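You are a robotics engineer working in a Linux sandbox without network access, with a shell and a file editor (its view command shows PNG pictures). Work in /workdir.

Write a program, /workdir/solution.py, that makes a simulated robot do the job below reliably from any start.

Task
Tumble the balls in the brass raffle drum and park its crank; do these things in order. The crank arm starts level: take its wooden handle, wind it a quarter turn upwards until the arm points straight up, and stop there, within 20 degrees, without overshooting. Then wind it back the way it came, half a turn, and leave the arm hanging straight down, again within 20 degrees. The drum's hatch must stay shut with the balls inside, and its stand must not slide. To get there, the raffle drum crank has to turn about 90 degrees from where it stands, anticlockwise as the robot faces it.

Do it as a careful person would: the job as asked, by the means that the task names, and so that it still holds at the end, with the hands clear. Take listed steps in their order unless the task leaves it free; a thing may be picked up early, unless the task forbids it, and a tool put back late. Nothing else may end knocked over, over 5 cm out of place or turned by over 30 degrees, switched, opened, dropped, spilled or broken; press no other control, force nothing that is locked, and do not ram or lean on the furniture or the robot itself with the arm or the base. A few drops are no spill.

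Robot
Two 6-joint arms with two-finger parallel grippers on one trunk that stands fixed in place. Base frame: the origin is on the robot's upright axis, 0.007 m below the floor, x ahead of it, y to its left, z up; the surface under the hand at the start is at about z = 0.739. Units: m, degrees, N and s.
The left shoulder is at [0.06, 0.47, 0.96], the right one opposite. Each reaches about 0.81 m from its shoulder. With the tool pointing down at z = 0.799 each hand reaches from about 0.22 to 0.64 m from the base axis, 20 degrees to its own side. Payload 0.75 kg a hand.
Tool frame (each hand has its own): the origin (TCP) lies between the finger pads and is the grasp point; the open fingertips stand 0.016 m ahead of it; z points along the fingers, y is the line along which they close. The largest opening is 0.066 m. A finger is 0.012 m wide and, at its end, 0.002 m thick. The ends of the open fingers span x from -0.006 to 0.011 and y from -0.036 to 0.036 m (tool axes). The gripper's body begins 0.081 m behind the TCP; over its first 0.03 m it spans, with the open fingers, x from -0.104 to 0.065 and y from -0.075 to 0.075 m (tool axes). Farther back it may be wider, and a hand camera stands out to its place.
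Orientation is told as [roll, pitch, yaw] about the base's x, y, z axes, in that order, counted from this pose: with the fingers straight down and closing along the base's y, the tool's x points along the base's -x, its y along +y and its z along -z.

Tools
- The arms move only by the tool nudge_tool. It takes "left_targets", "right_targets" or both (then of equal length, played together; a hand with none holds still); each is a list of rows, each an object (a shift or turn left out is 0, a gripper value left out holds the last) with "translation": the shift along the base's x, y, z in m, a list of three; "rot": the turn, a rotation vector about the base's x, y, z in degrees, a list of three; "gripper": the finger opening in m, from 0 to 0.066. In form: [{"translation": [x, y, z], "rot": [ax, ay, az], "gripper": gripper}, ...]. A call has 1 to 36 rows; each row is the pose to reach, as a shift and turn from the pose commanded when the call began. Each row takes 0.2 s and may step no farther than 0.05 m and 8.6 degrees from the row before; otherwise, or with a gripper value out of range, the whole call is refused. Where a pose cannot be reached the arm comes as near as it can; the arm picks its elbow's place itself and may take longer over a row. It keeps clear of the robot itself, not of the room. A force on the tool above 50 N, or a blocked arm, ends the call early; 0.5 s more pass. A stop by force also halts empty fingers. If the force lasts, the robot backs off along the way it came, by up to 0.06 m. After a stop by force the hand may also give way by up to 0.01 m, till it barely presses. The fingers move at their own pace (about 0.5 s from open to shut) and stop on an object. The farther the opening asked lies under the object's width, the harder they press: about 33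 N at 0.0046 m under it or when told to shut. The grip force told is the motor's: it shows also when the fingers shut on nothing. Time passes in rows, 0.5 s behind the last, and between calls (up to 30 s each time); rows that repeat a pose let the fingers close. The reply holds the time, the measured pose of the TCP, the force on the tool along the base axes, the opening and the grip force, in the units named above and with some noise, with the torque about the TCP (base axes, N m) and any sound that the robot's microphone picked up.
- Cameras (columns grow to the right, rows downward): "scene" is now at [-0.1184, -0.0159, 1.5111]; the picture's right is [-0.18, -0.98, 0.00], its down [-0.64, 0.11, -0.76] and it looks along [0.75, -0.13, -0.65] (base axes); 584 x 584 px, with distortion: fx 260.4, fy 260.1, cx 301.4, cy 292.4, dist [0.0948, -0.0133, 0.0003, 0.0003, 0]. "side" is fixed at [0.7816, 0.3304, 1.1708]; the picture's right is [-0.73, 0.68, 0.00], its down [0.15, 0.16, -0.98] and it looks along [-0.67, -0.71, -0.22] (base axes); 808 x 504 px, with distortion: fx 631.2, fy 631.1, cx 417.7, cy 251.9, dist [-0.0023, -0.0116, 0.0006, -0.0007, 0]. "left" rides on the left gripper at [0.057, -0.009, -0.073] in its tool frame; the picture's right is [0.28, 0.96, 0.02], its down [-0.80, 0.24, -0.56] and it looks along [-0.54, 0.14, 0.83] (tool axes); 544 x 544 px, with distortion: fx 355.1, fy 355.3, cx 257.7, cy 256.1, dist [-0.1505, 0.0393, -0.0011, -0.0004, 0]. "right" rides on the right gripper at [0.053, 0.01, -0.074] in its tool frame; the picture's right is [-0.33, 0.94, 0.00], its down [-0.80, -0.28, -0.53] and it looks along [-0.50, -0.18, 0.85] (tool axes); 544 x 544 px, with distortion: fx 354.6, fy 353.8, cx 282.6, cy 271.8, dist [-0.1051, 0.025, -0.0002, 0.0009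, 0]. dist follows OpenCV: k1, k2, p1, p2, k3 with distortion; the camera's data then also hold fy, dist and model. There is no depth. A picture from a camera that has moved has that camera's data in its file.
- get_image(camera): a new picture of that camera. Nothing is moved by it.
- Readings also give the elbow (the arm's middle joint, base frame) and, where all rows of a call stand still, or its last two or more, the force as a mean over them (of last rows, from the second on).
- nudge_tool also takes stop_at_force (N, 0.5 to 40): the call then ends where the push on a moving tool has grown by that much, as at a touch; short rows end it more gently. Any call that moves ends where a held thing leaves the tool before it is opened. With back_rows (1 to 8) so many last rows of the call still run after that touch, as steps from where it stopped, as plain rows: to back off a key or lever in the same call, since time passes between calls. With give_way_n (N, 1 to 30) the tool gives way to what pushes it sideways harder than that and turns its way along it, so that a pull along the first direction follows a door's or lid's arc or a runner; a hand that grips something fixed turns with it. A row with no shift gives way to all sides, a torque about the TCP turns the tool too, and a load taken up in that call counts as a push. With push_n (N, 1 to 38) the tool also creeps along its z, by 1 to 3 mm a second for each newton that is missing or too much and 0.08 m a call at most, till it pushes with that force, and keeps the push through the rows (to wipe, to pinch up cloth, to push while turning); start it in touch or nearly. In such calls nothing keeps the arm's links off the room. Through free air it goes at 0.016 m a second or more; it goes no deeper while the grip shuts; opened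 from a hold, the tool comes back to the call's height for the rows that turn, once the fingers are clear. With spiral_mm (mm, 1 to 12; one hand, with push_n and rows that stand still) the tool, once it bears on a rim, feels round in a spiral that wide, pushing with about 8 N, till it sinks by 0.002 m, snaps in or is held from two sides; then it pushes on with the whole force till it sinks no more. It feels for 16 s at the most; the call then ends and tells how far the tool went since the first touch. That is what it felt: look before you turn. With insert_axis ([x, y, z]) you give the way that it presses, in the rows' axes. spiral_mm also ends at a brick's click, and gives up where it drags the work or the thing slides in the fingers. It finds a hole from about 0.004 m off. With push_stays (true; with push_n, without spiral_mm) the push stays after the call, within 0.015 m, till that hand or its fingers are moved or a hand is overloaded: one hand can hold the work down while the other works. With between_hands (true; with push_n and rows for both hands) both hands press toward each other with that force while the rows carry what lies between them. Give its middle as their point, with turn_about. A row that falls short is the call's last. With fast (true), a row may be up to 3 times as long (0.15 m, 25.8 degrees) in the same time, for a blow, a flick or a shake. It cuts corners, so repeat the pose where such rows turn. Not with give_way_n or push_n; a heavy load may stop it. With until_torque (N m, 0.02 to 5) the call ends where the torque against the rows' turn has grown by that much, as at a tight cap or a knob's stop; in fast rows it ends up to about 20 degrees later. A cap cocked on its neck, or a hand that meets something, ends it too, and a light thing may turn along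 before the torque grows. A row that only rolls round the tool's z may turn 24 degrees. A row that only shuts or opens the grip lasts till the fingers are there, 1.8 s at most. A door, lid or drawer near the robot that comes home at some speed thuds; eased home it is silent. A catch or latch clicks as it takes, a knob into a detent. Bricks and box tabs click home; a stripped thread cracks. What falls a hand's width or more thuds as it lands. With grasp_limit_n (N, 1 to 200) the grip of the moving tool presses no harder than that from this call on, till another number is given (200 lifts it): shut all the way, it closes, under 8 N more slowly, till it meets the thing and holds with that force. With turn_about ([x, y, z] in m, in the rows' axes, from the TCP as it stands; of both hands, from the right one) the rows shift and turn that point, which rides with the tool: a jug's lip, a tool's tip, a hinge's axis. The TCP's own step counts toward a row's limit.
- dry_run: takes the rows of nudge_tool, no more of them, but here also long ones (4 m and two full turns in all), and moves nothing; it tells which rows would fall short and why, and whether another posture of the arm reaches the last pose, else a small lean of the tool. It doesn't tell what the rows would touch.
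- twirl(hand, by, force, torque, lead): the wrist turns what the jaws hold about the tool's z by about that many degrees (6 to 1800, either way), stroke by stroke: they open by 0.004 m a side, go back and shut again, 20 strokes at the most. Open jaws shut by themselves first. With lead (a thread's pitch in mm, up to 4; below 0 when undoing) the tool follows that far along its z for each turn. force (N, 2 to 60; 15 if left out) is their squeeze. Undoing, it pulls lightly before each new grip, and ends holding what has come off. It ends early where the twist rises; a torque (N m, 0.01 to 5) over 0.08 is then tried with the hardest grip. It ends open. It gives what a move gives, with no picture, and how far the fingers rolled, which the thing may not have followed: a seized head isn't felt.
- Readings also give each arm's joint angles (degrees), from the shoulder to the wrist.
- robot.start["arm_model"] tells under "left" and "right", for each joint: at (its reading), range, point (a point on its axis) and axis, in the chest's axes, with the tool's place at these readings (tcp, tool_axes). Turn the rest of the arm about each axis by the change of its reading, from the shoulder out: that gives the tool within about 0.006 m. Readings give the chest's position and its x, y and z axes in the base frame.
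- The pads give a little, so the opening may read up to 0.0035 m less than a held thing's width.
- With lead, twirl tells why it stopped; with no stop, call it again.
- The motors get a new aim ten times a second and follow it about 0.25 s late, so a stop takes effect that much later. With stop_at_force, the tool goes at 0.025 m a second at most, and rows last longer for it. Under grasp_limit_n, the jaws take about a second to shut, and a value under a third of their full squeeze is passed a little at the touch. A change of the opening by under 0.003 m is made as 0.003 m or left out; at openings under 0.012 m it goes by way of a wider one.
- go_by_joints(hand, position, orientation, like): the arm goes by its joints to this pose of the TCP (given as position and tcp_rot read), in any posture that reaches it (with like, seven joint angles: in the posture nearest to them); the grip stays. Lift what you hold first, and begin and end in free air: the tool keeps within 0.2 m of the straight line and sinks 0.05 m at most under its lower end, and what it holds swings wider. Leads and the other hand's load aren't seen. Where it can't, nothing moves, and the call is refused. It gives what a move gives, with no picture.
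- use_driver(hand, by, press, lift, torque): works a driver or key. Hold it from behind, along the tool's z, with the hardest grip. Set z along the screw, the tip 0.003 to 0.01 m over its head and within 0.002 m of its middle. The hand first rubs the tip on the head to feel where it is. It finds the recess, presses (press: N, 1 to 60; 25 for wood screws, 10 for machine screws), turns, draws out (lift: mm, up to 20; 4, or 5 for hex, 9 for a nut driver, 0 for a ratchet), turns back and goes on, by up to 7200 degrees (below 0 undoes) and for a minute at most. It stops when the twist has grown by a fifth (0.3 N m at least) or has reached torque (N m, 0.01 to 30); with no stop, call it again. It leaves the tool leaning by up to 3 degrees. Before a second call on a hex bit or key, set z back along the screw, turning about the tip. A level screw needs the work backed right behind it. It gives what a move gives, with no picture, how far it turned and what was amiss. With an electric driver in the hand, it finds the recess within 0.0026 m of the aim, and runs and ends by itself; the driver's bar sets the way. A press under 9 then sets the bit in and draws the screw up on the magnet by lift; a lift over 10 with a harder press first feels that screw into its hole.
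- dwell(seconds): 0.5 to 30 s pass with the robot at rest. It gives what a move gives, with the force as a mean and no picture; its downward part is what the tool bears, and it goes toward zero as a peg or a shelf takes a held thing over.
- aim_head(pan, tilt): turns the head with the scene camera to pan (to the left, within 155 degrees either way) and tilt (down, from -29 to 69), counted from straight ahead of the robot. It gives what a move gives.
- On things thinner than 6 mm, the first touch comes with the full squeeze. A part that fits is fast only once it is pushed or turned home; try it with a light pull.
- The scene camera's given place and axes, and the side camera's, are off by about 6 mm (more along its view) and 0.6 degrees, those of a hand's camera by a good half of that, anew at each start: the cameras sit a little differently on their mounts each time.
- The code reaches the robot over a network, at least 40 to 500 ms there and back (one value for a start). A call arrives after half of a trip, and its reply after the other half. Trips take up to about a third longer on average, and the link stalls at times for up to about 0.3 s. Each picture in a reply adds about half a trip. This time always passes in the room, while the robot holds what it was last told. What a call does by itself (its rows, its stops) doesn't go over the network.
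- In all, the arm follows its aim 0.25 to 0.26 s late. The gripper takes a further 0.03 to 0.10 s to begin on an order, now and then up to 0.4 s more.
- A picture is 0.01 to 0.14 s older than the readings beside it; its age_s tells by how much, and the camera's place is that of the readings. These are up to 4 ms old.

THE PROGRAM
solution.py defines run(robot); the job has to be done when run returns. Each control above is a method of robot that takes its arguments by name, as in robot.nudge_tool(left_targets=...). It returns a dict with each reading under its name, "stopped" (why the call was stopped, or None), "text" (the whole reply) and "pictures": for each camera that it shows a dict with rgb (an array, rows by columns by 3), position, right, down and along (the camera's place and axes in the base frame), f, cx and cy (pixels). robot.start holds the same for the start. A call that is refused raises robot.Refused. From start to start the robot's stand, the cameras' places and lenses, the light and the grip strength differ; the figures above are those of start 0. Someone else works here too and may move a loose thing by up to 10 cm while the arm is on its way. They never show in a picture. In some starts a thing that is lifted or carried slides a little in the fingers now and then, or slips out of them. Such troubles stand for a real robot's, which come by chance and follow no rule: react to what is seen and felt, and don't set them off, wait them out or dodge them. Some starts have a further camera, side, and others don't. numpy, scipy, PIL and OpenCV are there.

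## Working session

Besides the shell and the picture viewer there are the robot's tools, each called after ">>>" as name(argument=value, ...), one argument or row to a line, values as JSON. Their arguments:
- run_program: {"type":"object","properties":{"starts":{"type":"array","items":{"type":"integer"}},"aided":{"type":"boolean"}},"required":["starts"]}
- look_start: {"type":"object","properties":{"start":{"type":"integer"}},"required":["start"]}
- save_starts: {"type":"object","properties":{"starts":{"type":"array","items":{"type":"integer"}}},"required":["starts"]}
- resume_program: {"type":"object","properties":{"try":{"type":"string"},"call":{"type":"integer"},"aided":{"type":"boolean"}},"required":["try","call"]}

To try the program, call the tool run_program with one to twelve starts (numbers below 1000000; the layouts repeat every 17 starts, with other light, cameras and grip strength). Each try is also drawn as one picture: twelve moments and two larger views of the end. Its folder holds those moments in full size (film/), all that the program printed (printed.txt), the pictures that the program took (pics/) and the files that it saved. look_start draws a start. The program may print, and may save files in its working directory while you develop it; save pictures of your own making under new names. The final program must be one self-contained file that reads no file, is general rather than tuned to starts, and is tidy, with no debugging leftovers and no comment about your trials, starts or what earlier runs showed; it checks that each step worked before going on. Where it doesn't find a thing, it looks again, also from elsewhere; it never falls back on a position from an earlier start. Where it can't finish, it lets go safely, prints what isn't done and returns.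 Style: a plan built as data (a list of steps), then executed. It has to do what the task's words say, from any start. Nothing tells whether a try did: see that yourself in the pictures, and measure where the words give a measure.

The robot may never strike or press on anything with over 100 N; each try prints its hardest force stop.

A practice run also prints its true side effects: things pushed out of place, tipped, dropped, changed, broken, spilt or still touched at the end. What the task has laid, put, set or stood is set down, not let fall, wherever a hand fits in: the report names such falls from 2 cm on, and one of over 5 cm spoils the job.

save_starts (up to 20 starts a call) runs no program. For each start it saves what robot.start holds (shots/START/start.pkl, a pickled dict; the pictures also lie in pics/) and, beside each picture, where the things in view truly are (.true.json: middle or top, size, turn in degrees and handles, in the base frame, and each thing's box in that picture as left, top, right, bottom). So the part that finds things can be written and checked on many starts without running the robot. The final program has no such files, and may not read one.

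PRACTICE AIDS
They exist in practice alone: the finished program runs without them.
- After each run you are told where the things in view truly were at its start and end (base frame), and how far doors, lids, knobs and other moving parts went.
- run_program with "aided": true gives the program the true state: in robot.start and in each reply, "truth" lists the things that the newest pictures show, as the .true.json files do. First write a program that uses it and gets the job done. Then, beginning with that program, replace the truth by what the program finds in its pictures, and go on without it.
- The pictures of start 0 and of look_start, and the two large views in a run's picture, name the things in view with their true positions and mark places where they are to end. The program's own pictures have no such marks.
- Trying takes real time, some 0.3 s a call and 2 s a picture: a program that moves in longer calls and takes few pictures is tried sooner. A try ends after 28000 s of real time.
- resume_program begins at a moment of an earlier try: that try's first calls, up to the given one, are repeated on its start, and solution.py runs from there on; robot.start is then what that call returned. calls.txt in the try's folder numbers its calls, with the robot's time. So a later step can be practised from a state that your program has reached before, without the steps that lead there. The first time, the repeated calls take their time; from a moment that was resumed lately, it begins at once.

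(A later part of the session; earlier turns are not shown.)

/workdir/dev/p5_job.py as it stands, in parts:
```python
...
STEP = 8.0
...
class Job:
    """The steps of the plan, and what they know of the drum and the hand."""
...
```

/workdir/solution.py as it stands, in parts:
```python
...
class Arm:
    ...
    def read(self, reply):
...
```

```bash
cd /workdir/dev; ls -la; wc -l p?_*.py hook.py; cat p0_*.py p1_*.py
```

```text
total 156
drwxr-xr-x 2 agent agent  4096 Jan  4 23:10 .
drwxr-xr-x 7 agent agent  4096 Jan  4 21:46 ..
-rw-r--r-- 1 agent agent  2006 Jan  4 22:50 an.py
-rw-r--r-- 1 agent agent   477 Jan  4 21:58 an2.py
-rw-r--r-- 1 agent agent  1936 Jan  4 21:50 ba.py
-rw-r--r-- 1 agent agent   634 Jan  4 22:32 drift.py
-rw-r--r-- 1 agent agent  2651 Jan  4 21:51 exp1.py
-rw-r--r-- 1 agent agent  1518 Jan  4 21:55 exp2.py
-rw-r--r-- 1 agent agent  1029 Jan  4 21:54 facet.py
-rw-r--r-- 1 agent agent   952 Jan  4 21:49 geo.py
-rw-r--r-- 1 agent agent  1669 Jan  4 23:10 hook.py
-rw-r--r-- 1 agent agent  1837 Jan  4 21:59 kin.py
-rw-r--r-- 1 agent agent  1142 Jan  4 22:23 kp.py
-rw-r--r-- 1 agent agent   652 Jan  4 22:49 lagt.py
-rw-r--r-- 1 agent agent   946 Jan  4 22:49 lagt2.py
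-rw-r--r-- 1 agent agent   520 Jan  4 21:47 mos.py
-rw-r--r-- 1 agent agent   959 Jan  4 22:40 p0_head.py
-rw-r--r-- 1 agent agent  5196 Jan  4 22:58 p1_model.py
-rw-r--r-- 1 agent agent 10209 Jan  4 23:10 p2_vision.py
-rw-r--r-- 1 agent agent  6667 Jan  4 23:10 p3_arm.py
-rw-r--r-- 1 agent agent  6030 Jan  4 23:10 p4_hold.py
-rw-r--r-- 1 agent agent 10455 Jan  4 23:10 p5_job.py
-rw-r--r-- 1 agent agent  1466 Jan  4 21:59 reach.py
-rw-r--r-- 1 agent agent  1629 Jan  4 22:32 shape.py
-rw-r--r-- 1 agent agent  1265 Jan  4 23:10 sm.py
-rw-r--r-- 1 agent agent  1842 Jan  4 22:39 t_clear.py
-rw-r--r-- 1 agent agent   731 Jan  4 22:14 t_plan.py
-rw-r--r-- 1 agent agent   451 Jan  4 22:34 t_scene.py
-rw-r--r-- 1 agent agent   509 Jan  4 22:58 t_swing.py
-rw-r--r-- 1 agent agent   783 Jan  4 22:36 t_track.py
-rw-r--r-- 1 agent agent   672 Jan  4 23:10 tb.py
-rw-r--r-- 1 agent agent   814 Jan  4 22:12 util.py
   35 p0_head.py
  116 p1_model.py
  193 p2_vision.py
  126 p3_arm.py
  123 p4_hold.py
  252 p5_job.py
   42 hook.py
  887 total
"""Wind the raffle drum's crank up a quarter turn, then back down half a turn.

The drum is found by matching the edges of a solid model, first in the head
camera and then in the hand camera.  The hand holds the wooden handle lightly
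and winds in short steps, measuring the crank against its stand after each.
"""
from dataclasses import dataclass, replace
from itertools import cycle

import cv2
import numpy as np
from scipy.spatial.transform import Rotation

UP = np.array([0.0, 0.0, 1.0])
AXLE = np.array([1.0, 0.0, 0.0])
TOOL_DOWN = np.diag([-1.0, 1.0, -1.0])


class Failure(Exception):
    """A step of the plan could not be done."""


def unit(vector):
    return np.asarray(vector, float) / np.linalg.norm(vector)


def turn(rotvec):
    """Rotation matrix of a rotation vector in degrees."""
    return Rotation.from_rotvec(rotvec, degrees=True).as_matrix()


def rotvec_of(matrix):
    return Rotation.from_matrix(matrix).as_rotvec(degrees=True)


# ---------------------------------------------------------------- the drum
# Drum axes: x along the axle toward the crank, y to the right of one who faces
# the crank, z up; the origin is the middle of the axle.  Sizes are at scale 1.

AXLE_HEIGHT = 0.17
CRANK_RADIUS = 0.068
HANDLE_RADIUS = 0.011
HANDLE_ROOT, HANDLE_END = 0.137, 0.192


def polygon(corners, radius, centre=(0.0, 0.0), first=0.0):
    angles = np.radians(first) + np.arange(corners) * 2 * np.pi / corners
    return np.c_[np.cos(angles), np.sin(angles)] * radius + centre


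def hidden_by(solid, eye, points):
    """Which points a convex solid (normals @ p <= offsets) hides from the eye."""
    normals, offsets = solid
    rate = (points - eye) @ normals.T
    rate[np.abs(rate) < 1e-9] = 1e-9
    crossing = (offsets - normals @ eye) / rate
    enter = np.where(rate < 0, crossing, 0.0).max(axis=1)
    leave = np.where(rate > 0, crossing, 1.0).min(axis=1)
    return np.maximum(enter, 0.0) < np.minimum(leave, 1.0)


def sample_edges(edges, spacing):
    """Evenly spread points on straight edges, and the edge's direction at each."""
    points, tangents = [], []
    for start, end in edges:
        count = max(1, round(np.linalg.norm(end - start) / spacing))
        points.append(start + np.outer((np.arange(count) + 0.5) / count, end - start))
        tangents.append(np.tile(unit(end - start), (count, 1)))
    return np.vstack(points), np.vstack(tangents)


class Prism:
    """A part of the drum: an anticlockwise convex outline drawn out along the axle."""

    def __init__(self, outline, back, front, turns=False, smooth=False, spacing=0.007):
        outline = np.array(outline, float)
        rear, face = (np.c_[np.full(len(outline), x), outline] for x in (back, front))
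        edges = [pair for ring in (rear, face) for pair in zip(ring, np.roll(ring, -1, 0))]
        if not smooth:
            edges += zip(rear, face)
        self.turns = turns
        self.points, self.tangents = sample_edges(edges, spacing)
        sides = np.cross(np.roll(face, -1, 0) - face, AXLE)
        sides /= np.linalg.norm(sides, axis=1, keepdims=True)
        offsets = np.r_[(sides * face).sum(axis=1), front, -back]
        self.solid = np.vstack([sides, AXLE, -AXLE]), offsets - 0.0002


UPRIGHT = [(-0.071, -0.152), (0.071, -0.152), (0.012, 0.01), (-0.012, 0.01)]
PARTS = [
    Prism([(-0.11, -AXLE_HEIGHT), (0.11, -AXLE_HEIGHT), (0.11, -0.152), (-0.11, -0.152)],
          -0.17, 0.17, spacing=0.014),
    Prism(UPRIGHT, 0.122, 0.128),
    Prism(UPRIGHT, -0.128, -0.122, spacing=0.014),
    Prism(polygon(6, 0.1016, first=30), -0.115, 0.115, turns=True),
    Prism([(-0.008, -0.0063), (0.076, -0.0063), (0.076, 0.0063), (-0.008, 0.0063)],
          0.131, HANDLE_ROOT, turns=True),
    Prism(polygon(28, HANDLE_RADIUS, (CRANK_RADIUS, 0.0)), HANDLE_ROOT, HANDLE_END,
          turns=True, smooth=True),
]


@dataclass(frozen=True)
class Drum:
    """Where the drum stands, how big it is, and the crank's angle above level."""
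    centre: np.ndarray
    axes: np.ndarray
    scale: float
    angle: float = 0.0

    @property
    def hub(self):
        return self.centre + self.scale * HANDLE_ROOT * self.axes[:, 0]

    def place(self, points, turns=False):
        """Base-frame places of model points; those marked turn with the crank."""
        points = np.asarray(points, float)
        turned = points @ turn(AXLE * self.angle).T
        points = np.where(np.asarray(turns)[..., None], turned, points)
        return self.centre + self.scale * points @ self.axes.T

    def changed(self, by):
        """Shifted (3), turned about the hub (3), scaled (1) and wound (1)."""
        axes, scale = turn(by[3:6]) @ self.axes, self.scale + by[6]
        centre = self.hub + by[:3] - scale * HANDLE_ROOT * axes[:, 0]
        return Drum(centre, axes, scale, self.angle + by[7])

    def edges(self, eye):
        """Model points, directions and turning marks of the edges seen from the eye."""
        fixed_eye = self.axes.T @ (eye - self.centre) / self.scale
        wound = turn(AXLE * self.angle)
        turning_eye = wound.T @ fixed_eye
        away = turning_eye[1:] - (CRANK_RADIUS, 0.0)
        spread = np.arccos(min(1.0, HANDLE_RADIUS / np.linalg.norm(away)))
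        rims = [polygon(1, HANDLE_RADIUS, (CRANK_RADIUS, 0.0),
                        np.degrees(np.arctan2(away[1], away[0]) + side))[0]
                for side in (-spread, spread)]
        flanks = [(np.r_[HANDLE_ROOT, rim], np.r_[HANDLE_END, rim]) for rim in rims]
        groups = [(part.points, part.tangents, part.turns) for part in PARTS]
        groups.append((*sample_edges(flanks, 0.005), True))
        points = np.vstack([group[0] for group in groups])
        tangents = np.vstack([group[1] for group in groups])
        turns = np.concatenate([np.full(len(group[0]), group[2]) for group in groups])
        fixed = np.where(turns[:, None], points @ wound.T, points)
        seen = np.ones(len(points), bool)
        for part in PARTS:
            view = (turning_eye, fixed @ wound) if part.turns else (fixed_eye, fixed)
            seen &= ~hidden_by(part.solid, *view)
        return points[seen], tangents[seen], turns[seen]
```

```bash
cd /workdir/dev; cat p2_*.py p3_*.py
```

```text
# ---------------------------------------------------------------- seeing

FEWEST_POINTS = 30
TABLE_HEIGHT = 0.765        # at scale 1: the table and the drum vary in size together


def finger_solids(position, axes, opening):
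    """Convex hulls of a hand's two fingers, in the base frame."""
    solids = []
    for side in (-1.0, 1.0):
        normals = np.array([[0, -side, -0.1], [0, side, 0.33], [1, 0, 0.3], [-1, 0, 0.3],
                            [0, 0, 1], [0, 0, -1]]) @ axes.T
        offsets = [-0.003 - opening / 2, 0.012 + opening / 2, 0.014, 0.014, 0.019, 0.07]
        solids.append((normals, offsets + normals @ position))
    return solids


class View:
    """One picture with its camera model and its edge directions."""

    def __init__(self, picture, occluders=(), spacing=1):
        self.eye = np.array(picture["position"], float)
        self.axes = np.array([picture[key] for key in ("right", "down", "along")], float)
        self.focal = np.array([picture["f"], picture.get("fy", picture["f"])])
        self.middle = np.array([picture["cx"], picture["cy"]])
        self.dist = picture.get("dist", np.zeros(5))
        self.occluders, self.spacing = occluders, spacing
        tones = np.log(np.asarray(picture["rgb"], np.float32) + 25.0)
        tones = cv2.GaussianBlur(tones, (0, 0), 0.8)
        self.size = np.array(tones.shape[1::-1])
        gx, gy = (cv2.Scharr(tones, cv2.CV_32F, *d) / 32 for d in ((1, 0), (0, 1)))
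        xx, yy, xy = (gx * gx).sum(2), (gy * gy).sum(2), (gx * gy).sum(2)
        self.tensor = np.dstack([xx - yy, 2 * xy, xx + yy])
        floor = 0.0003 + 0.5 * cv2.GaussianBlur(xx + yy, (0, 0), 4)
        self.field = self.tensor[..., :2] / (xx + yy + floor)[..., None]

    def project(self, points):
        local = (points - self.eye) @ self.axes.T
        x, y = np.clip(local[..., :2] / np.maximum(local[..., 2:], 1e-3), -2, 2).T
        k1, k2, p1, p2, k3 = self.dist
        r = x * x + y * y
        gain = 1 + r * (k1 + r * (k2 + r * k3))
        bent = np.stack([x * gain + 2 * p1 * x * y + p2 * (r + 2 * x * x),
                         y * gain + p1 * (r + 2 * y * y) + 2 * p2 * x * y], axis=-1)
        return bent * self.focal + self.middle

    def outline(self, drum):
        """The drum's visible edges: model points, turning marks, pixels and normals."""
        points, tangents, turns = drum.edges(self.eye)
        places = drum.place(points, turns)
        pixels = self.project(places)
        along = self.project(drum.place(points + 0.001 * tangents, turns)) - pixels
        normals = along[:, ::-1] * (1, -1) / (np.linalg.norm(along, axis=1)[:, None] + 1e-9)
        seen = ((pixels > 3) & (pixels < self.size - 4)).all(axis=1)
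        for solid in self.occluders:
            seen &= ~hidden_by(solid, self.eye, places)
        cells = pixels[seen] // self.spacing @ (1, self.size[0])
        seen = np.flatnonzero(seen)[np.unique(cells, return_index=True)[1]]
        return points[seen], turns[seen], pixels[seen], normals[seen]

    @staticmethod
    def doubled(normals):
        """Directions at twice their angle, so that an edge's two sides count alike."""
        return np.c_[normals[:, 0] ** 2 - normals[:, 1] ** 2, 2 * normals[:, 0] * normals[:, 1]]

    @staticmethod
    def across(image, pixels, normals, offsets):
        """Image values on short lines across the edges."""
        spots = pixels[:, None] + normals[:, None] * offsets[:, None]
        return cv2.remap(image, spots.astype(np.float32), None, cv2.INTER_LINEAR)

    def support(self, drum, slack=1):
        """How well the picture bears out each visible edge point, 1 at best."""
        _, _, pixels, normals = self.outline(drum)
        if len(pixels) < FEWEST_POINTS:
            return np.zeros(1)
        field = self.across(self.field, pixels, normals, np.arange(-slack, slack + 1.0))
        return (field * self.doubled(normals)[:, None]).sum(2).max(axis=1)

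    def evidence(self, drum, slack=1):
        """Support beyond chance, summed so that hiding an edge gains nothing."""
        return float((self.support(drum, slack) - 0.1 - 0.05 * slack).sum())

    def coarse_field(self, cell):
        field = cv2.GaussianBlur(self.field, (0, 0), 0.6 * cell)
        return np.ascontiguousarray(field[::cell, ::cell])

    def best_shifts(self, drum, field, cell, reach, count=1):
        """The shifts in the picture, up to reach pixels, that suit the outline best."""
        _, _, pixels, normals = self.outline(drum)
        if len(pixels) < FEWEST_POINTS:
            return []
        cells = np.rint(pixels / cell).astype(int)
        low, margin = cells.min(axis=0), int(np.ceil(reach / cell))
        span = cells.max(axis=0) - low + 1
        template = np.zeros((span[1], span[0], 2), np.float32)
        np.add.at(template, tuple((cells - low).T[::-1]), self.doubled(normals))
        window = cv2.warpAffine(field, np.c_[np.eye(2), margin - low],
                                tuple(int(n) for n in span + 2 * margin),
                                flags=cv2.INTER_NEAREST)
        match = cv2.matchTemplate(window, template, cv2.TM_CCORR) / np.sqrt(len(pixels))
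        peaks = np.argwhere(match >= cv2.dilate(match, np.ones((5, 5))))
        peaks = sorted(peaks, key=lambda peak: -match[tuple(peak)])[:count]
        return [(match[tuple(peak)], (peak[::-1] - margin) * cell) for peak in peaks]

    def slid(self, drum, shift, ways):
        """The drum moved along two directions so that its picture moves by the shift."""
        hub = drum.place(AXLE * HANDLE_ROOT / 2)
        rates = (self.project(hub + 0.01 * ways) - self.project(hub)) / 0.01
        amounts = np.linalg.lstsq(rates.T, shift, rcond=None)[0]
        return replace(drum, centre=drum.centre + amounts @ ways)

    def refine(self, drum, spread, reaches):
        """Pull the outline onto the nearest edges; spread is how far each value may stray."""
        spread = np.asarray(spread, float)
        change = np.zeros(8)
        for reach in reaches:
            points, turns, pixels, normals = self.outline(drum.changed(change * spread))
            if len(pixels) < FEWEST_POINTS:
                break
            offsets = np.arange(-2 * reach, 2 * reach + 0.1, 0.5)
            doubled = self.doubled(normals)[:, None]
            tensor = self.across(self.tensor, pixels, normals, offsets)
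            power = (tensor[..., :2] * doubled).sum(2) + tensor[..., 2]
            merit = (self.across(self.field, pixels, normals, offsets) * doubled).sum(2)
            peak = (power >= np.roll(power, 1, 1)) & (power >= np.roll(power, -1, 1))
            peak[:, [0, -1]] = False
            peak &= power > 1.7 * tensor[..., 2]
            merit = np.where(peak, merit, 0.0) * np.exp(-0.5 * (offsets / reach) ** 2)
            gaps, trust = offsets[merit.argmax(axis=1)], merit.max(axis=1)
            moved = [self.project(drum.changed((change + step) * spread).place(points, turns))
                     for step in 0.01 * np.eye(8)]
            rates = np.array([((m - pixels) * normals).sum(axis=1) / 0.01 for m in moved]).T
            step = np.zeros(8)
            for width in (reach, 0.6 * reach, 0.4 * reach, 0.4 * reach):
                weights = trust / (1 + ((gaps - rates @ step) / width) ** 2) / reach
                step = np.linalg.solve((rates.T * weights) @ rates + np.eye(8),
                                       (rates.T * weights) @ gaps - change)
            change += step
        return drum.changed(change * spread)


def search_table(view, angle):
    """The best match for a drum standing anywhere before the robot: (score, drum)."""
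    field, level = view.coarse_field(2), np.eye(3)[:2]

    def slide(x, y, yaw, scale, reach):
        centre = np.array([x, y, scale * (TABLE_HEIGHT + AXLE_HEIGHT)])
        drum = Drum(centre, turn(UP * yaw), scale, angle)
        reach *= view.focal[0] / max(0.3, (centre - view.eye) @ view.axes[2])
        return [(match, yaw, view.slid(drum, shift, level))
                for match, shift in view.best_shifts(drum, field, 2, reach)]

    rough = [found for x in np.arange(0.4, 0.9, 0.14) for y in np.arange(-0.42, 0.6, 0.14)
             for yaw in range(55, 190, 9) for scale in (0.94, 1.0, 1.06)
             for found in slide(x, y, yaw, scale, 0.08)]
    results = []
    for _, yaw, drum in sorted(rough, key=lambda found: -found[0])[:12]:
        near = [found for turned in (-4, 0, 4) for grown in (-0.02, 0, 0.02)
                for found in slide(*drum.centre[:2], yaw + turned, drum.scale + grown, 0.03)]
        if near:
            drum = max(near, key=lambda found: found[0])[2]
            drum = view.refine(drum, [0.02, 0.02, 0.01, 0.6, 0.6, 5, 0.01, 1], (3, 2, 2, 1.5))
            results.append((view.support(drum).mean(), drum))
    return max(results, key=lambda result: result[0], default=(0.0, None))


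def track(view, guess, reach, sweep):
    """The best match in a hand picture near a guess: (score, drum).

    It is sought within reach pixels, with the crank within sweep degrees.
    """
    field = view.coarse_field(4)
    spread = [0.02, 0.02, 0.02, 3, 3, 3, 1e-6, 4]
    sight = guess.hub - view.eye
    depths, rolls = ((-0.12, -0.06, 0, 0.06, 0.12), (-5, 0, 5)) if reach > 50 else ((0,), (0,))
    rough = []
    for depth in depths:
        for roll in rolls:
            drum = guess.changed(np.r_[depth * sight, roll * unit(sight), 0, 0])
            rough += [(match, view.slid(drum, shift, view.axes[:2]))
                      for match, shift in view.best_shifts(drum, field, 4, reach, 3)]
    starts = [guess] + [drum for _, drum in sorted(rough, key=lambda found: -found[0])[:8]]
    best = max((view.refine(drum, spread, (10, 7, 5, 3, 2, 1.5)) for drum in starts),
               key=view.evidence)
    wound = [replace(best, angle=guess.angle + by) for by in np.arange(-sweep, sweep + 1, 1.5)]
    wound.sort(key=lambda drum: -view.evidence(drum, 4))
    rivals = [view.refine(drum, spread, (5, 3, 2, 1.5)) for drum in [guess] + wound[:3]]
    best = max([best] + rivals,
               key=lambda drum: view.evidence(drum) - 3 * abs(drum.angle - guess.angle) / sweep)
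    return view.support(best).mean(), best


# ---------------------------------------------------------------- the arms

JOINT_STIFFNESS = np.array([180.0, 160.0, 300.0, 120.0, 150.0, 100.0])   # N m per radian


class Arm:
    """One arm's kinematics and its moves, with the joints' friction made up for."""

    def __init__(self, robot, side):
        model = robot.start["arm_model"][side]
        chest = np.array(robot.start["chest position"])
        self.robot, self.side = robot, side
        self.moving = [i for i, (low, high) in enumerate(model["range"]) if high > low]
        self.home, self.limits, points, axes = (
            np.array(model[key], float)[self.moving] for key in ("at", "range", "point", "axis"))
        self.home_points = points + chest
        self.home_axes = axes / np.linalg.norm(axes, axis=1, keepdims=True)
        self.home_pose = (np.array(model["tcp"]) + chest,
                          Rotation.from_matrix(np.array(model["tool_axes"]).T).as_matrix())
        # Command less reading of each joint, when its angle falls and when it rises.
        self.lag = np.array([[-0.2, -2.4, -0.9, -0.2, -0.2, -0.2], [0.2, -0.2, 0.1, 0.2, 0.2, 0.2]])
        self.read(robot.start)
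        self.aim, self.strain = (self.position, self.axes), np.zeros(6)

    def read(self, reply):
        self.position = np.array(reply[f"{self.side}_position"])
        angles = reply[f"{self.side}_tcp_rot"]
        self.axes = Rotation.from_euler("xyz", angles, degrees=True).as_matrix() @ TOOL_DOWN
        self.joints = np.array(reply[f"{self.side}_joint angles"])[self.moving]
        self.opening = reply[f"{self.side}_width"]
        self.stopped = reply["stopped"]
        if self.stopped:        # a stop leaves the joints slack, midway between their lags
            self.aim = self.chain(self.joints + self.lag.mean(axis=0))[:2]
            self.strain = np.zeros(6)
            if "left the tool" not in self.stopped:     # the opening tells whether it has
                raise Failure(f"the {self.side} arm {self.stopped}")

    def chain(self, joints):
        """The tool's place and axes, and each joint's point and axis."""
        axes, origin, points, spins = np.eye(3), np.zeros(3), [], []
        turns = turn(self.home_axes * (joints - self.home)[:, None])
        for point, spin, turned in zip(self.home_points, self.home_axes, turns):
            points.append(axes @ point + origin)
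            spins.append(axes @ spin)
            origin, axes = origin + axes @ (point - turned @ point), axes @ turned
        return (axes @ self.home_pose[0] + origin, axes @ self.home_pose[1],
                np.array(points), np.array(spins))

    def solve(self, position, axes, near):
        """Joint angles near the given ones that reach a pose, and the miss in metres."""
        joints = np.array(near, float)
        for _ in range(30):
            at, turned, points, spins = self.chain(joints)
            error = np.r_[position - at, 0.2 * np.radians(rotvec_of(axes @ turned.T))]
            if np.linalg.norm(error) < 2e-5:
                break
            rates = np.vstack([np.cross(spins, at - points).T, 0.2 * spins.T])
            step = np.degrees(np.linalg.solve(rates.T @ rates + 1e-5 * np.eye(6), rates.T @ error))
            joints += step * min(1.0, 25 / np.abs(step).max())
        return joints, np.linalg.norm(error)

    def swing(self, joints):
        """Go to a posture by the joints."""
        position, axes = self.chain(joints)[:2]
        like = np.zeros(7)
        like[self.moving] = joints
        angles = Rotation.from_matrix(axes @ TOOL_DOWN).as_euler("xyz", degrees=True)
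        reply = self.robot.go_by_joints(hand=self.side, position=position.tolist(),
                                        orientation=angles.tolist(), like=like.tolist())
        self.aim, self.strain = (position, axes), np.zeros(6)
        self.read(reply)
        self.check_arrival()

    def check_arrival(self):
        if np.linalg.norm(self.position - self.aim[0]) > 0.04:
            raise Failure(f"the {self.side} hand did not arrive")

    def send(self, poses, row=None, **options):
        rows = [{"translation": (position - self.aim[0]).tolist(),
                 "rot": rotvec_of(axes @ self.aim[1].T).tolist(), **(row or {})}
                for position, axes in poses]
        reply = self.robot.nudge_tool(**{f"{self.side}_targets": rows}, **options)
        self.aim = poses[-1]
        self.read(reply)

    def grip(self, opening, **options):
        self.send([self.aim] * 2, {"gripper": opening}, **options)

    def follow(self, places, axes, pushes, **options):
        """Pass through places, one a row, pushing with the given forces.

        Returns which of the lags were in use at the end.
        """
        before = joints = self.joints
        lag = self.solve(*self.aim, joints)[0] - joints - self.strain
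        lag, poses = np.clip(lag, *np.sort(self.lag, axis=0)), []
        unturned = np.linspace(rotvec_of(self.axes @ axes.T), 0, len(places) + 1)[1:]
        for place, rest, push in zip(places, unturned, pushes):
            last, (joints, miss) = joints, self.solve(place, turn(rest) @ axes, joints)
            if miss > 0.003 or (np.clip(joints, *self.limits.T) != joints).any():
                raise Failure("the way is out of the arm's reach")
            share = np.minimum(1.0, np.abs(joints - last) / 0.15)
            lag = lag + share * (np.where(joints < last, *self.lag) - lag)
            at, _, points, spins = self.chain(joints)
            self.strain = np.degrees(np.cross(spins, at - points) @ push / JOINT_STIFFNESS)
            poses.append(self.chain(joints + lag + self.strain)[:2])
        self.send(poses, **options)
        return (np.abs(self.lag - lag) < 0.1) & (np.outer((-1, 1), joints - before) > 0.25)

    def glide(self, position, axes):
        """Go straight through free air, and mend the lags by where the arm comes to rest."""
        way = position - self.position
        count = int(np.clip(np.ceil(np.linalg.norm(way) / 0.01), 3, 36))
        places = position - np.outer(np.linspace(1, 0, count + 1)[1:] ** 1.4, way)
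        driven = self.follow(places, axes, np.zeros((count, 3)))
        if not self.stopped:
            short = self.solve(position, axes, self.joints)[0] - self.joints
            self.lag += 0.6 * driven * np.clip(short, -1.5, 1.5)

    def shift(self, position):
        """Go straight to a place roughly, without turning."""
        count = int(np.clip(np.ceil(np.linalg.norm(position - self.aim[0]) / 0.03), 1, 36))
        places = np.linspace(self.aim[0], position, count + 1)[1:]
        self.send([(place, self.aim[1]) for place in places])
```

```bash
cd /workdir/dev; cat p4_*.py p5_*.py; cat hook.py
```

```text
# ---------------------------------------------------------------- the hold

TOP, BOTTOM = 90.0, -90.0
HOLD_DEPTH = 0.005          # the handle crosses the fingers this far behind the TCP
TIP_GAP = 0.012             # the fingertips keep this far from the crank arm
STANDOFF = 0.14
HAND_BOX = np.array([(x, y, z) for x in (-0.104, 0.065) for y in (-0.075, 0.075)
                     for z in (-0.081, -0.111)])
HAND_BRACKET = np.array([(-0.115, y, -0.09) for y in (-0.035, 0.0, 0.035)])
PLATFORM_FRONT, PLATFORM_TOP = 0.2, 0.835


@dataclass(frozen=True)
class Hold:
    """The hand's attitude on the handle; it stays the same while the crank turns.

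    The hand slants away from the axle's direction toward a bearing in the crank's
    plane, and the fingers close at right angles to both.  It comes in from the
    same bearing at the slant called way_in.
    """
    bearing: float
    slant: float
    way_in: float

    def toward(self, slant):
        return turn(AXLE * self.bearing) @ turn(UP * slant) @ AXLE

    def axes(self, drum):
        ahead, closing = -self.toward(self.slant), turn(AXLE * self.bearing) @ UP
        return drum.axes @ np.c_[np.cross(closing, ahead), closing, ahead]

    def position(self, drum, angle, rolled=0.0, standoff=0.0):
        """The TCP's place with the handle rolled so far toward the palm."""
        slant = np.radians(self.slant)
        out = TIP_GAP + 0.016 * np.cos(slant) + 0.006 * np.sin(slant)
        root = turn(AXLE * angle) @ (HANDLE_ROOT, CRANK_RADIUS, 0.0) * drum.scale
        inward = (HOLD_DEPTH * np.sin(slant) + rolled) * self.toward(90)
        return drum.centre + drum.axes @ (
            root + out * AXLE - inward + standoff * self.toward(self.way_in))

    def offsets(self, drum, position):
        """Where the handle lies in a hand at this place: outward, palmward and sideways."""
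        return (self.position(drum, drum.angle) - position) @ drum.axes @ turn(AXLE * self.bearing)

    def angle_at(self, drum, position, rolled):
        """The crank's angle when a hand at this place has the handle."""
        middle = (self.position(drum, 0, rolled) + self.position(drum, 180, rolled)) / 2
        _, right, up = (position - middle) @ drum.axes
        return float(np.degrees(np.arctan2(up, right)))

    def rolling(self, drum, start, end):
        """How far the handle rolls toward the palm while it is wound between two angles.

        The handle is fast on its arm, so it turns between the pads.  Where it moves
        nearly along them only friction takes it along, and it rolls back against
        the motion.  The hand has to allow for that, or it drags the stand.
        """
        way = np.sign(end - start)
        angles = start + (np.arange(30) + 0.5) / 30 * (end - start) - self.bearing
        past_dead_centre = (way * angles - 45) % 180 - 45
        share = np.interp(past_dead_centre, (-40, -15, 55, 80), (0, 1, 1, 0))
        per_step = np.radians(end - start) / 30 * HANDLE_RADIUS * drum.scale
        return float((share * np.sign(np.sin(np.radians(angles))) * per_step).sum())


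def shortfall(value, wanted, least):
    """A cost that is 0 down to the wanted value and grows to 10 at the least one."""
    return 10 * max(0.0, (wanted - np.min(value)) / (wanted - least)) ** 2


def choose_hold(arm, drum):
    """The handiest hold for the whole arc, and the posture from which to go in."""
    shoulder = arm.home_points[1]
    table = drum.centre[2] - AXLE_HEIGHT * drum.scale
    course = [(0, STANDOFF), (TOP, STANDOFF / 2), (TOP, 0), (45, 0), (0, 0), (-45, 0),
              (BOTTOM, 0), (BOTTOM, STANDOFF / 2)]
    options = []
    for hold in (Hold(bearing, slant, share * slant) for bearing in range(5, 150, 10)
                 for slant in range(30, 71, 5) for share in (0.4, 1.0)):
        axes = hold.axes(drum)
        places = np.array([hold.position(drum, angle, 0, off) for angle, off in course])
        wrists = places - 0.2 * axes[:, 2]
        stretch = np.linalg.norm(wrists - shoulder, axis=1)
        bracket = (places[:, None] + HAND_BRACKET @ axes.T - drum.centre) @ drum.axes / drum.scale
        drum_gap = np.maximum(bracket[..., 0] - HANDLE_ROOT,
                              np.linalg.norm(bracket[..., 1:], axis=2) - 0.105)
        platform_gap = np.maximum(wrists[:, 0] - PLATFORM_FRONT, wrists[:, 2] - PLATFORM_TOP)
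        cost = (((hold.bearing - 30) / 50) ** 2 + ((hold.slant - 43) / 15) ** 2
                + 0.5 * hold.way_in / hold.slant
                + shortfall(-stretch, -0.56, -0.595) + shortfall(stretch, 0.3, 0.2)
                + shortfall(places[:, 2].min() + HAND_BOX @ axes[2] - table, 0.035, 0.015)
                + shortfall(drum_gap, 0.025, 0.005) + shortfall(platform_gap, 0.1, 0.05))
        options.append((cost, hold, axes, places))

    best = (25.0, None, None)
    for cost, hold, axes, places in sorted(options, key=lambda option: option[0]):
        if cost > best[0]:
            break
        for postures in posture_runs(arm, places, axes):
            room = np.minimum(postures - arm.limits[:, 0], arm.limits[:, 1] - postures)
            wrist_bend = postures[:, 4] * np.sign(postures[0, 4])
            total = (cost + shortfall(room, 18, 5) + shortfall(wrist_bend, 28, 10)
                     + np.abs(postures[0] - arm.joints)[3:].sum() / 600)
            if total < best[0]:
                best = (total, hold, postures[0])
    if best[1] is None:
        raise Failure("the crank's arc is out of the arm's reach")
    return best[1:]


def posture_runs(arm, places, axes):
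    """The joint angles along the places, once for each way of bending the wrist."""
    postures, joints = [], arm.home
    for place in places:
        joints, miss = arm.solve(place, axes, joints)
        if miss > 0.001:
            return []
        postures.append(joints)
    plain = np.array(postures)
    flipped = plain * (1, 1, 1, 1, -1, 1) + (0, 0, 0, 180, 0, 180)
    return [run - 360 * np.round(run.mean(axis=0) / 360) for run in (plain, flipped)]


# ---------------------------------------------------------------- the job

OPEN = 0.066
LIGHTEST_GRIP = 3.0
STEP = 8.0
HARDEST_EFFORT = np.array([2.0, 4.0, 9.0])      # N along the axle, the crank arm and the arc
SCENE_SCORE, HAND_SCORE = 0.45, 0.45
GLANCES = [(0, 40), (25, 40), (-25, 40), (10, 55)]


class Job:
    """The steps of the plan, and what they know of the drum and the hand."""

    def __init__(self, robot):
        self.robot = robot
        self.arm, self.idle_arm = Arm(robot, "left"), Arm(robot, "right")
        self.glances = cycle([robot.start["head pan, tilt"], *GLANCES])
        self.angle = 0.0        # of the crank, above level
        self.parked = None      # the working arm's posture out of the way
        self.seen = None        # the drum as the hand camera places it
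        self.drum = None        # the same without the error in the hand's attitude
        self.hold = None        # set while the hand is at the drum
        self.attitude = None    # the hand's axes there
        self.taken = None       # set while the handle is held: the drum as seen on taking it
        self.offset = None      # the hand's place then, less where the camera would have it
        self.rolled = 0.0       # how far the held handle lies toward the palm
        self.blind_steps = 0

    # Looking

    def picture(self, camera):
        return self.robot.get_image(camera=camera)["pictures"][camera]

    def find_drum(self):
        for _ in GLANCES:
            pan, tilt = next(self.glances)
            self.robot.aim_head(pan=pan, tilt=tilt)
            score, drum = search_table(View(self.picture("scene")), self.angle)
            if score > SCENE_SCORE:
                yaw = np.degrees(np.arctan2(drum.axes[1, 0], drum.axes[0, 0]))
                self.drum = self.seen = replace(drum, axes=turn(UP * yaw))
                return
        raise Failure("the head camera does not show the drum")

    def look(self, reach=30, sweep=15):
        """Measure the drum with the hand camera, and tell whether that worked."""
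        arm = self.arm
        fingers = finger_solids(arm.position, arm.axes, arm.opening)
        view = View(self.picture(arm.side), fingers, spacing=6)
        score, seen = track(view, replace(self.seen, angle=self.angle), reach, sweep)
        righted = self.drum.axes @ seen.axes.T
        drum = replace(seen, centre=arm.position + righted @ (seen.centre - arm.position),
                       axes=self.drum.axes)
        _, rolled, sideways = self.hold.offsets(drum, arm.position)
        if (score < HAND_SCORE or np.linalg.norm(rotvec_of(righted)) > 15
                or self.taken and abs(sideways) > 0.011):
            return False
        self.seen, self.drum, self.angle, self.rolled = seen, drum, drum.angle, rolled
        return True

    def survey(self, sweep=15):
        if not (self.look(110, sweep) or self.look(170, sweep)):
            raise Failure("the hand camera does not show the drum")

    # Going in

    def park_arms(self):
        for arm in (self.idle_arm, self.arm):
            arm.shift(np.r_[0.28, arm.home_points[1][1], max(1.18, arm.position[2])])
            arm.check_arrival()
        self.parked = self.arm.joints

    def face_crank(self):
        self.find_drum()
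        hold, posture = choose_hold(self.arm, self.drum)
        self.arm.swing(posture)
        self.hold = hold
        self.survey(sweep=45)

    def move_to(self, angle, standoff):
        self.attitude = self.hold.axes(self.seen)
        self.arm.glide(self.hold.position(self.drum, angle, 0, standoff), self.attitude)

    def gauge_friction(self):
        """Go round a small loop in free air before the handle, to learn the joints' lags."""
        middle = self.arm.position
        for right, up in polygon(8, 0.018):
            self.arm.glide(middle + self.drum.axes @ (0, right, up), self.attitude)

    def close_in(self, standoff):
        """Go so near to the handle, look again, and return by how much the hand is off."""
        self.move_to(self.angle, standoff)
        if not self.look():
            self.survey()
        wanted = self.hold.position(self.drum, self.angle, 0, standoff)
        miss = np.linalg.norm(wanted - self.arm.position)
        if miss > 0.02 + standoff / 4:
            raise Failure("the handle is not where it was seen")
        return miss

    def grasp(self):
        for _ in range(3):
            if self.close_in(0.0) < 0.003:
                break
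        self.arm.grip(0.0, grasp_limit_n=LIGHTEST_GRIP)
        self.check_grip()
        if not self.look():
            self.survey()
        self.taken, self.blind_steps = self.drum, 0
        self.offset = self.arm.position - self.hold.position(self.drum, self.angle, self.rolled)

    def check_grip(self):
        if not 0.01 < self.arm.opening < 0.03:
            raise Failure("the fingers do not hold the handle")

    def take_handle(self):
        if not self.hold:
            self.face_crank()
        self.close_in(0.08)
        self.gauge_friction()
        self.close_in(0.07)
        self.close_in(0.035)
        self.grasp()

    # Winding

    def circle(self):
        """The drum to wind about: midway between the arm's account and the camera's."""
        shift = self.offset + (self.drum.hub - self.taken.hub) / 2
        return replace(self.taken, centre=self.taken.centre + shift)

    def wind_step(self, step, effort):
        """Lead the handle round by step degrees; return the hand's miss in the crank's axes."""
        arm, hold, circle = self.arm, self.hold, self.circle()
        shares = np.arange(1, 4) / 3
        angles = self.angle + step * shares
        along_pads = np.sin(np.radians(angles[1] - hold.bearing)) ** 2
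        rolls = [self.rolled + hold.rolling(circle, self.angle, angle) for angle in angles]
        eased = rolls - shares * (1 - along_pads) * np.clip(0.25 * self.rolled, -0.0015, 0.0015)
        arm.follow([hold.position(circle, angle, rolled) for angle, rolled in zip(angles, eased)],
                   self.attitude, [circle.axes @ turn(AXLE * angle) @ effort for angle in angles],
                   grasp_limit_n=LIGHTEST_GRIP + along_pads * (1.5 + 0.4 * abs(effort[2])))
        self.check_grip()

        self.angle, self.rolled = hold.angle_at(circle, arm.position, rolls[-1]), rolls[-1]
        self.blind_steps = 0 if self.look() else self.blind_steps + 1
        self.angle = hold.angle_at(self.circle(), arm.position, self.rolled)
        if self.blind_steps > 3:
            raise Failure("the hand camera lost sight of the drum")
        if np.linalg.norm((self.drum.hub - self.taken.hub)[:2]) > 0.008:
            raise Failure("the stand seems to be moving")

        allowed = np.median([eased[-1], self.rolled, rolls[-1]])
        miss = hold.position(circle, angles[-1], allowed) - arm.position
        return miss @ circle.axes @ turn(AXLE * (angles[-1] + self.angle) / 2)

    def relax(self):
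        self.arm.follow([self.arm.position], self.arm.axes, [np.zeros(3)])

    def wind(self, goal):
        """Wind the crank to just short of an angle, and rest there."""
        if not self.taken:
            self.take_handle()
        way = np.sign(goal - self.angle)
        effort, stalls = np.array([0.0, 0.0, 1.5 * way]), 0
        while (rest := way * (goal - self.angle)) > 4:
            if not -0.011 < self.rolled < 0.018 and rest > 10:
                self.relax()
                self.open_fingers()
                self.grasp()
                effort[:2] = 0.0
            start = self.angle
            miss = self.wind_step(way * min(rest - 2, STEP), effort) - (0, 0, 0.0015 * way)
            gain = (150, 300, 0 if self.arm.stopped else 200)
            effort = np.clip(effort * (0.85, 0.85, 1) + np.clip(gain * miss, -1.5, 1.5),
                             -HARDEST_EFFORT, HARDEST_EFFORT)
            stalls += way * (self.angle - start) < 1
            if stalls > 12:
                raise Failure("the crank does not turn under a gentle push")
        self.relax()
        self.arm.read(self.robot.dwell(seconds=1.5))

    # Coming out

    def open_fingers(self):
        self.taken = None
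        self.arm.grip(OPEN, grasp_limit_n=200)
        if self.arm.opening < OPEN - 0.01:
            raise Failure("the fingers did not open")

    def let_go(self):
        self.open_fingers()
        handle = self.hold.position(self.drum, self.angle)
        if np.linalg.norm(handle - self.arm.position) < STANDOFF / 2:
            self.move_to(self.angle, STANDOFF / 2)
        self.move_to(0.0, STANDOFF)

    def leave(self, goal):
        """Let go, see from a distance how the crank stands, and mend that if need be."""
        if not self.hold:
            self.face_crank()
        for _ in range(3):
            self.let_go()
            self.survey(sweep=45)
            if abs(self.angle - goal) < 13:
                return
            self.wind(goal)
        raise Failure("the crank does not stay parked")

    def withdraw(self):
        """Let go and draw the hand back, so that a step can begin afresh."""
        if self.hold:
            self.let_go()
            self.hold = None
        if self.parked is not None:
            self.arm.swing(self.parked)


PLAN = [
    ("move the hands out of the way", Job.park_arms, ()),
    ("find the crank", Job.face_crank, ()),
    ("take the wooden handle", Job.take_handle, ()),
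    ("wind the crank straight up", Job.wind, (TOP,)),
    ("wind the crank back to hang straight down", Job.wind, (BOTTOM,)),
    ("leave the crank parked, with the hand clear", Job.leave, (BOTTOM,)),
]
ATTEMPTS = 4


def carry_out(job, name, action, arguments):
    """Try a step, withdrawing after each failure; tell whether it was done."""
    troubles = (Failure, job.robot.Refused)
    for _ in range(ATTEMPTS):
        try:
            action(job, *arguments)
            return True
        except troubles as trouble:
            print(f"Trying to {name}: {trouble}.")
        try:
            job.withdraw()
        except troubles as trouble:
            print(f"Trying to withdraw: {trouble}.")
    return False


def run(robot):
    job = Job(robot)
    for index, step in enumerate(PLAN):
        if not carry_out(job, *step):
            print("Not done: " + "; ".join(name for name, _, _ in PLAN[index:]) + ".")
            return
    print(f"Done: the crank hangs {abs(job.angle - BOTTOM):.0f} degrees from straight down.")


_run=run; _track=track
def run(robot):
    import pickle,traceback
    LOG=[]; last={}
    class W:
        start=robot.start; Refused=robot.Refused
        def __getattr__(s,n):
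            def f(**k):
                r=getattr(robot,n)(**k)
                LOG.append(dict(kind=n,args=k,reply=r))
                return r
            return f
    def track(view,guess,*a,**k):
        o=_track(view,guess,*a,**k)
        LOG.append(dict(kind='track',guess=vars(guess),a=a,k=k,score=o[0],fit=vars(o[1])))
        return o
    globals()['track']=track
    _s=search_table
    def st(view,a):
        o=_s(view,a); LOG.append(dict(kind='scene',score=o[0],fit=vars(o[1]))); return o
    globals()['search_table']=st
    _f=Arm.follow
    def follow(s,places,axes,*a,**k):
        o=_f(s,places,axes,*a,**k); LOG.append(dict(kind='follow',want=places[-1],axes=axes,got=s.position,lag=s.lag.copy(),aim=s.aim,push=np.linalg.norm(a[0][-1]) if a else 0,grip=k.get('grasp_limit_n',0))); return o
    Arm.follow=follow
    _l=Job.look
    def look(s,*a,**k):
        o=_l(s,*a,**k); LOG[-1].update(ok=o,angle=s.angle,held=bool(s.taken),hub=s.drum.place(AXLE*HANDLE_ROOT)); return o
    Job.look=look
    _w=Job.wind_step
    def ws(s,step,effort):
        o=_w(s,step,effort); LOG[-1].update(angle=s.angle,effort=effort.copy(),cmiss=o); return o
    Job.wind_step=ws
    _c=choose_hold
    def ch(arm,drum,*a,**k):
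        o=_c(arm,drum,*a,**k); LOG.append(dict(kind='hold',hold=vars(o[0]),drum=vars(drum)));return o
    globals()['choose_hold']=ch
    try: _run(W())
    except Exception: traceback.print_exc(limit=-2)
    pickle.dump((robot.start,LOG),open('log.pkl','wb'))
```

```bash
cd /workdir/dev
python - <<'E'
s=open('p5_job.py').read()
s=s.replace("while (rest := way * (goal - self.angle)) > 4:","while (rest := way * (goal - self.angle) - SHORT_BY) > 2:")
s=s.replace("and rest > 10:","and rest > 6:")
s=s.replace("way * min(rest - 2, STEP)","way * min(rest, STEP)")
s=s.replace("STEP = 8.0\n","STEP = 8.0\nSHORT_BY = 4.0              # winding aims this far short of its goal, so as not to overshoot\n")
open('p5_job.py','w').write(s)
E
cat sm.py geo.py; cat t_scene.py
cat > fault.py <<'E'


_fd=Job.find_drum
_cnt={'fd':0,'ws':0}
def fd(s):
    _fd(s); _cnt['fd']+=1
    if _cnt['fd']==1:
        rng=np.random.default_rng(int(abs(s.drum.centre[0])*1e6))
        a=rng.uniform(0,2*np.pi); d=0.1*np.array([np.cos(a),np.sin(a),0])
        print('fault shift (drum axes)',(d@s.drum.axes).round(3))
        s.drum=s.seen=replace(s.drum,centre=s.drum.centre+d)
Job.find_drum=fd
E
cat p?_*.py hook.py fault.py > ../solution.py
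```

```text
from an import *
for d in sys.argv[1:]:
    F=list(frames(d));st,L=load(d);h=F[0]['hold']
    s='%s b%d/%d scene%s sc%.2f bad%d'%(d.split('/')[-1],h.bearing,h.slant,[round(float(e['score']),2) for e in L if e['kind']=='scene'],min(f['score'] for f in F),sum(not f['ok'] for f in F))
    H=[f for f in F if f['held']];vis=[]
    for f in F:
        if not f['held']: h0=f['hub']
        vis.append(np.linalg.norm((f['hub']-h0)[:2]))
    if F[0]['c']:
        T=[f for f in F if f['c']];P=np.array([tr_of(f['c'])[0] for f in T]);Y=np.array([tr_of(f['c'])[1] for f in T]);sl=np.linalg.norm(P-P[0],axis=1)*1000
        A=np.array([(f['c']['now']+90)%360-180 for f in T])
        s+=' slide max%.0f end%.0f yaw%.1f top%.0f end%.0f verr%.1f ferr%.1f'%(sl.max(),sl[-1],np.abs(Y-Y[0]).max(),A.max(),A[-1],np.abs(A-[f['fit']['angle'] for f in T]).max(),np.abs(A-[f['angle'] for f in T]).max())
    ro=[f['hold'].offsets(Drum(**f['fit']),f['p'])[1]*1000 for f in H if f['ok']]
    s+=' vis%.0f roll%.0f..%.0f push%.1f n%d stops%d'%(max(vis)*1000,min(ro),max(ro),max(f['fo']['push'] for f in H if f['fo']),len(H),sum(bool(f['r']['stopped']) for f in H))
    print(s,'grasps',sum(e['kind']=='nudge_tool' and e['args'].get('left_targets',[{}])[0].get('gripper')==0 for e in L))
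import numpy as np,cv2,pickle,json,glob
from kin import *
def truth(s):
    T={}
    for f in glob.glob(f'/workdir/shots/{s}/pics/*.true.json'):
        for t in json.load(open(f))['things']: T[t['name']]=t
    return tr_of(T['raffle drum crank'])
def tr_of(c):
    a=unit(c['axis']);p=np.array(c['pivot']);h=np.array(c['handles'][0])
    return p,np.degrees(np.arctan2(a[1],a[0])),np.linalg.norm(h-p)/np.hypot(0.068,0.1655)
def start(s): return pickle.load(open(f'/workdir/shots/{s}/start.pkl','rb'))
def loadpic(f):
    d=json.load(open(f.replace('.png','.json'))); d['rgb']=cv2.imread(f)[:,:,::-1].copy(); return d
def proj(pic,P):
    M=np.array([pic['right'],pic['down'],pic['along']]);X=(P-np.array(pic['position']))@M.T
    x=X[...,0]/X[...,2];y=X[...,1]/X[...,2];k1,k2,p1,p2,k3=pic['dist'];r=x*x+y*y;g=1+r*(k1+r*(k2+r*k3))
    return np.stack([pic['cx']+pic['f']*(x*g+2*p1*x*y+p2*(r+2*x*x)),pic['cy']+pic['fy']*(y*g+p1*(r+2*y*y)+2*p2*x*y)],-1)
from util import *
from multiprocessing import Pool
cv2.setNumThreads(1)
def f(s):
    pic=start(s)['pictures']['scene'];t=time.time();v=View(pic);sc,d=search_table(v,0.);p,yaw,k=truth(s)
    print(s,'%.2f'%sc,((d.centre-p)*1000).round(),'yaw %.1f scale %.3f'%(yaw_of(d)-yaw,d.scale-k),'z/s %.3f'%(p[2]/k),'%.1fs'%(time.time()-t),flush=True)
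    return overlay(pic,v,d,70,2)
with Pool(2) as P: o=P.map(f,range(34),1)
mos(o[:18],'../pics/m.png',6,280)
```

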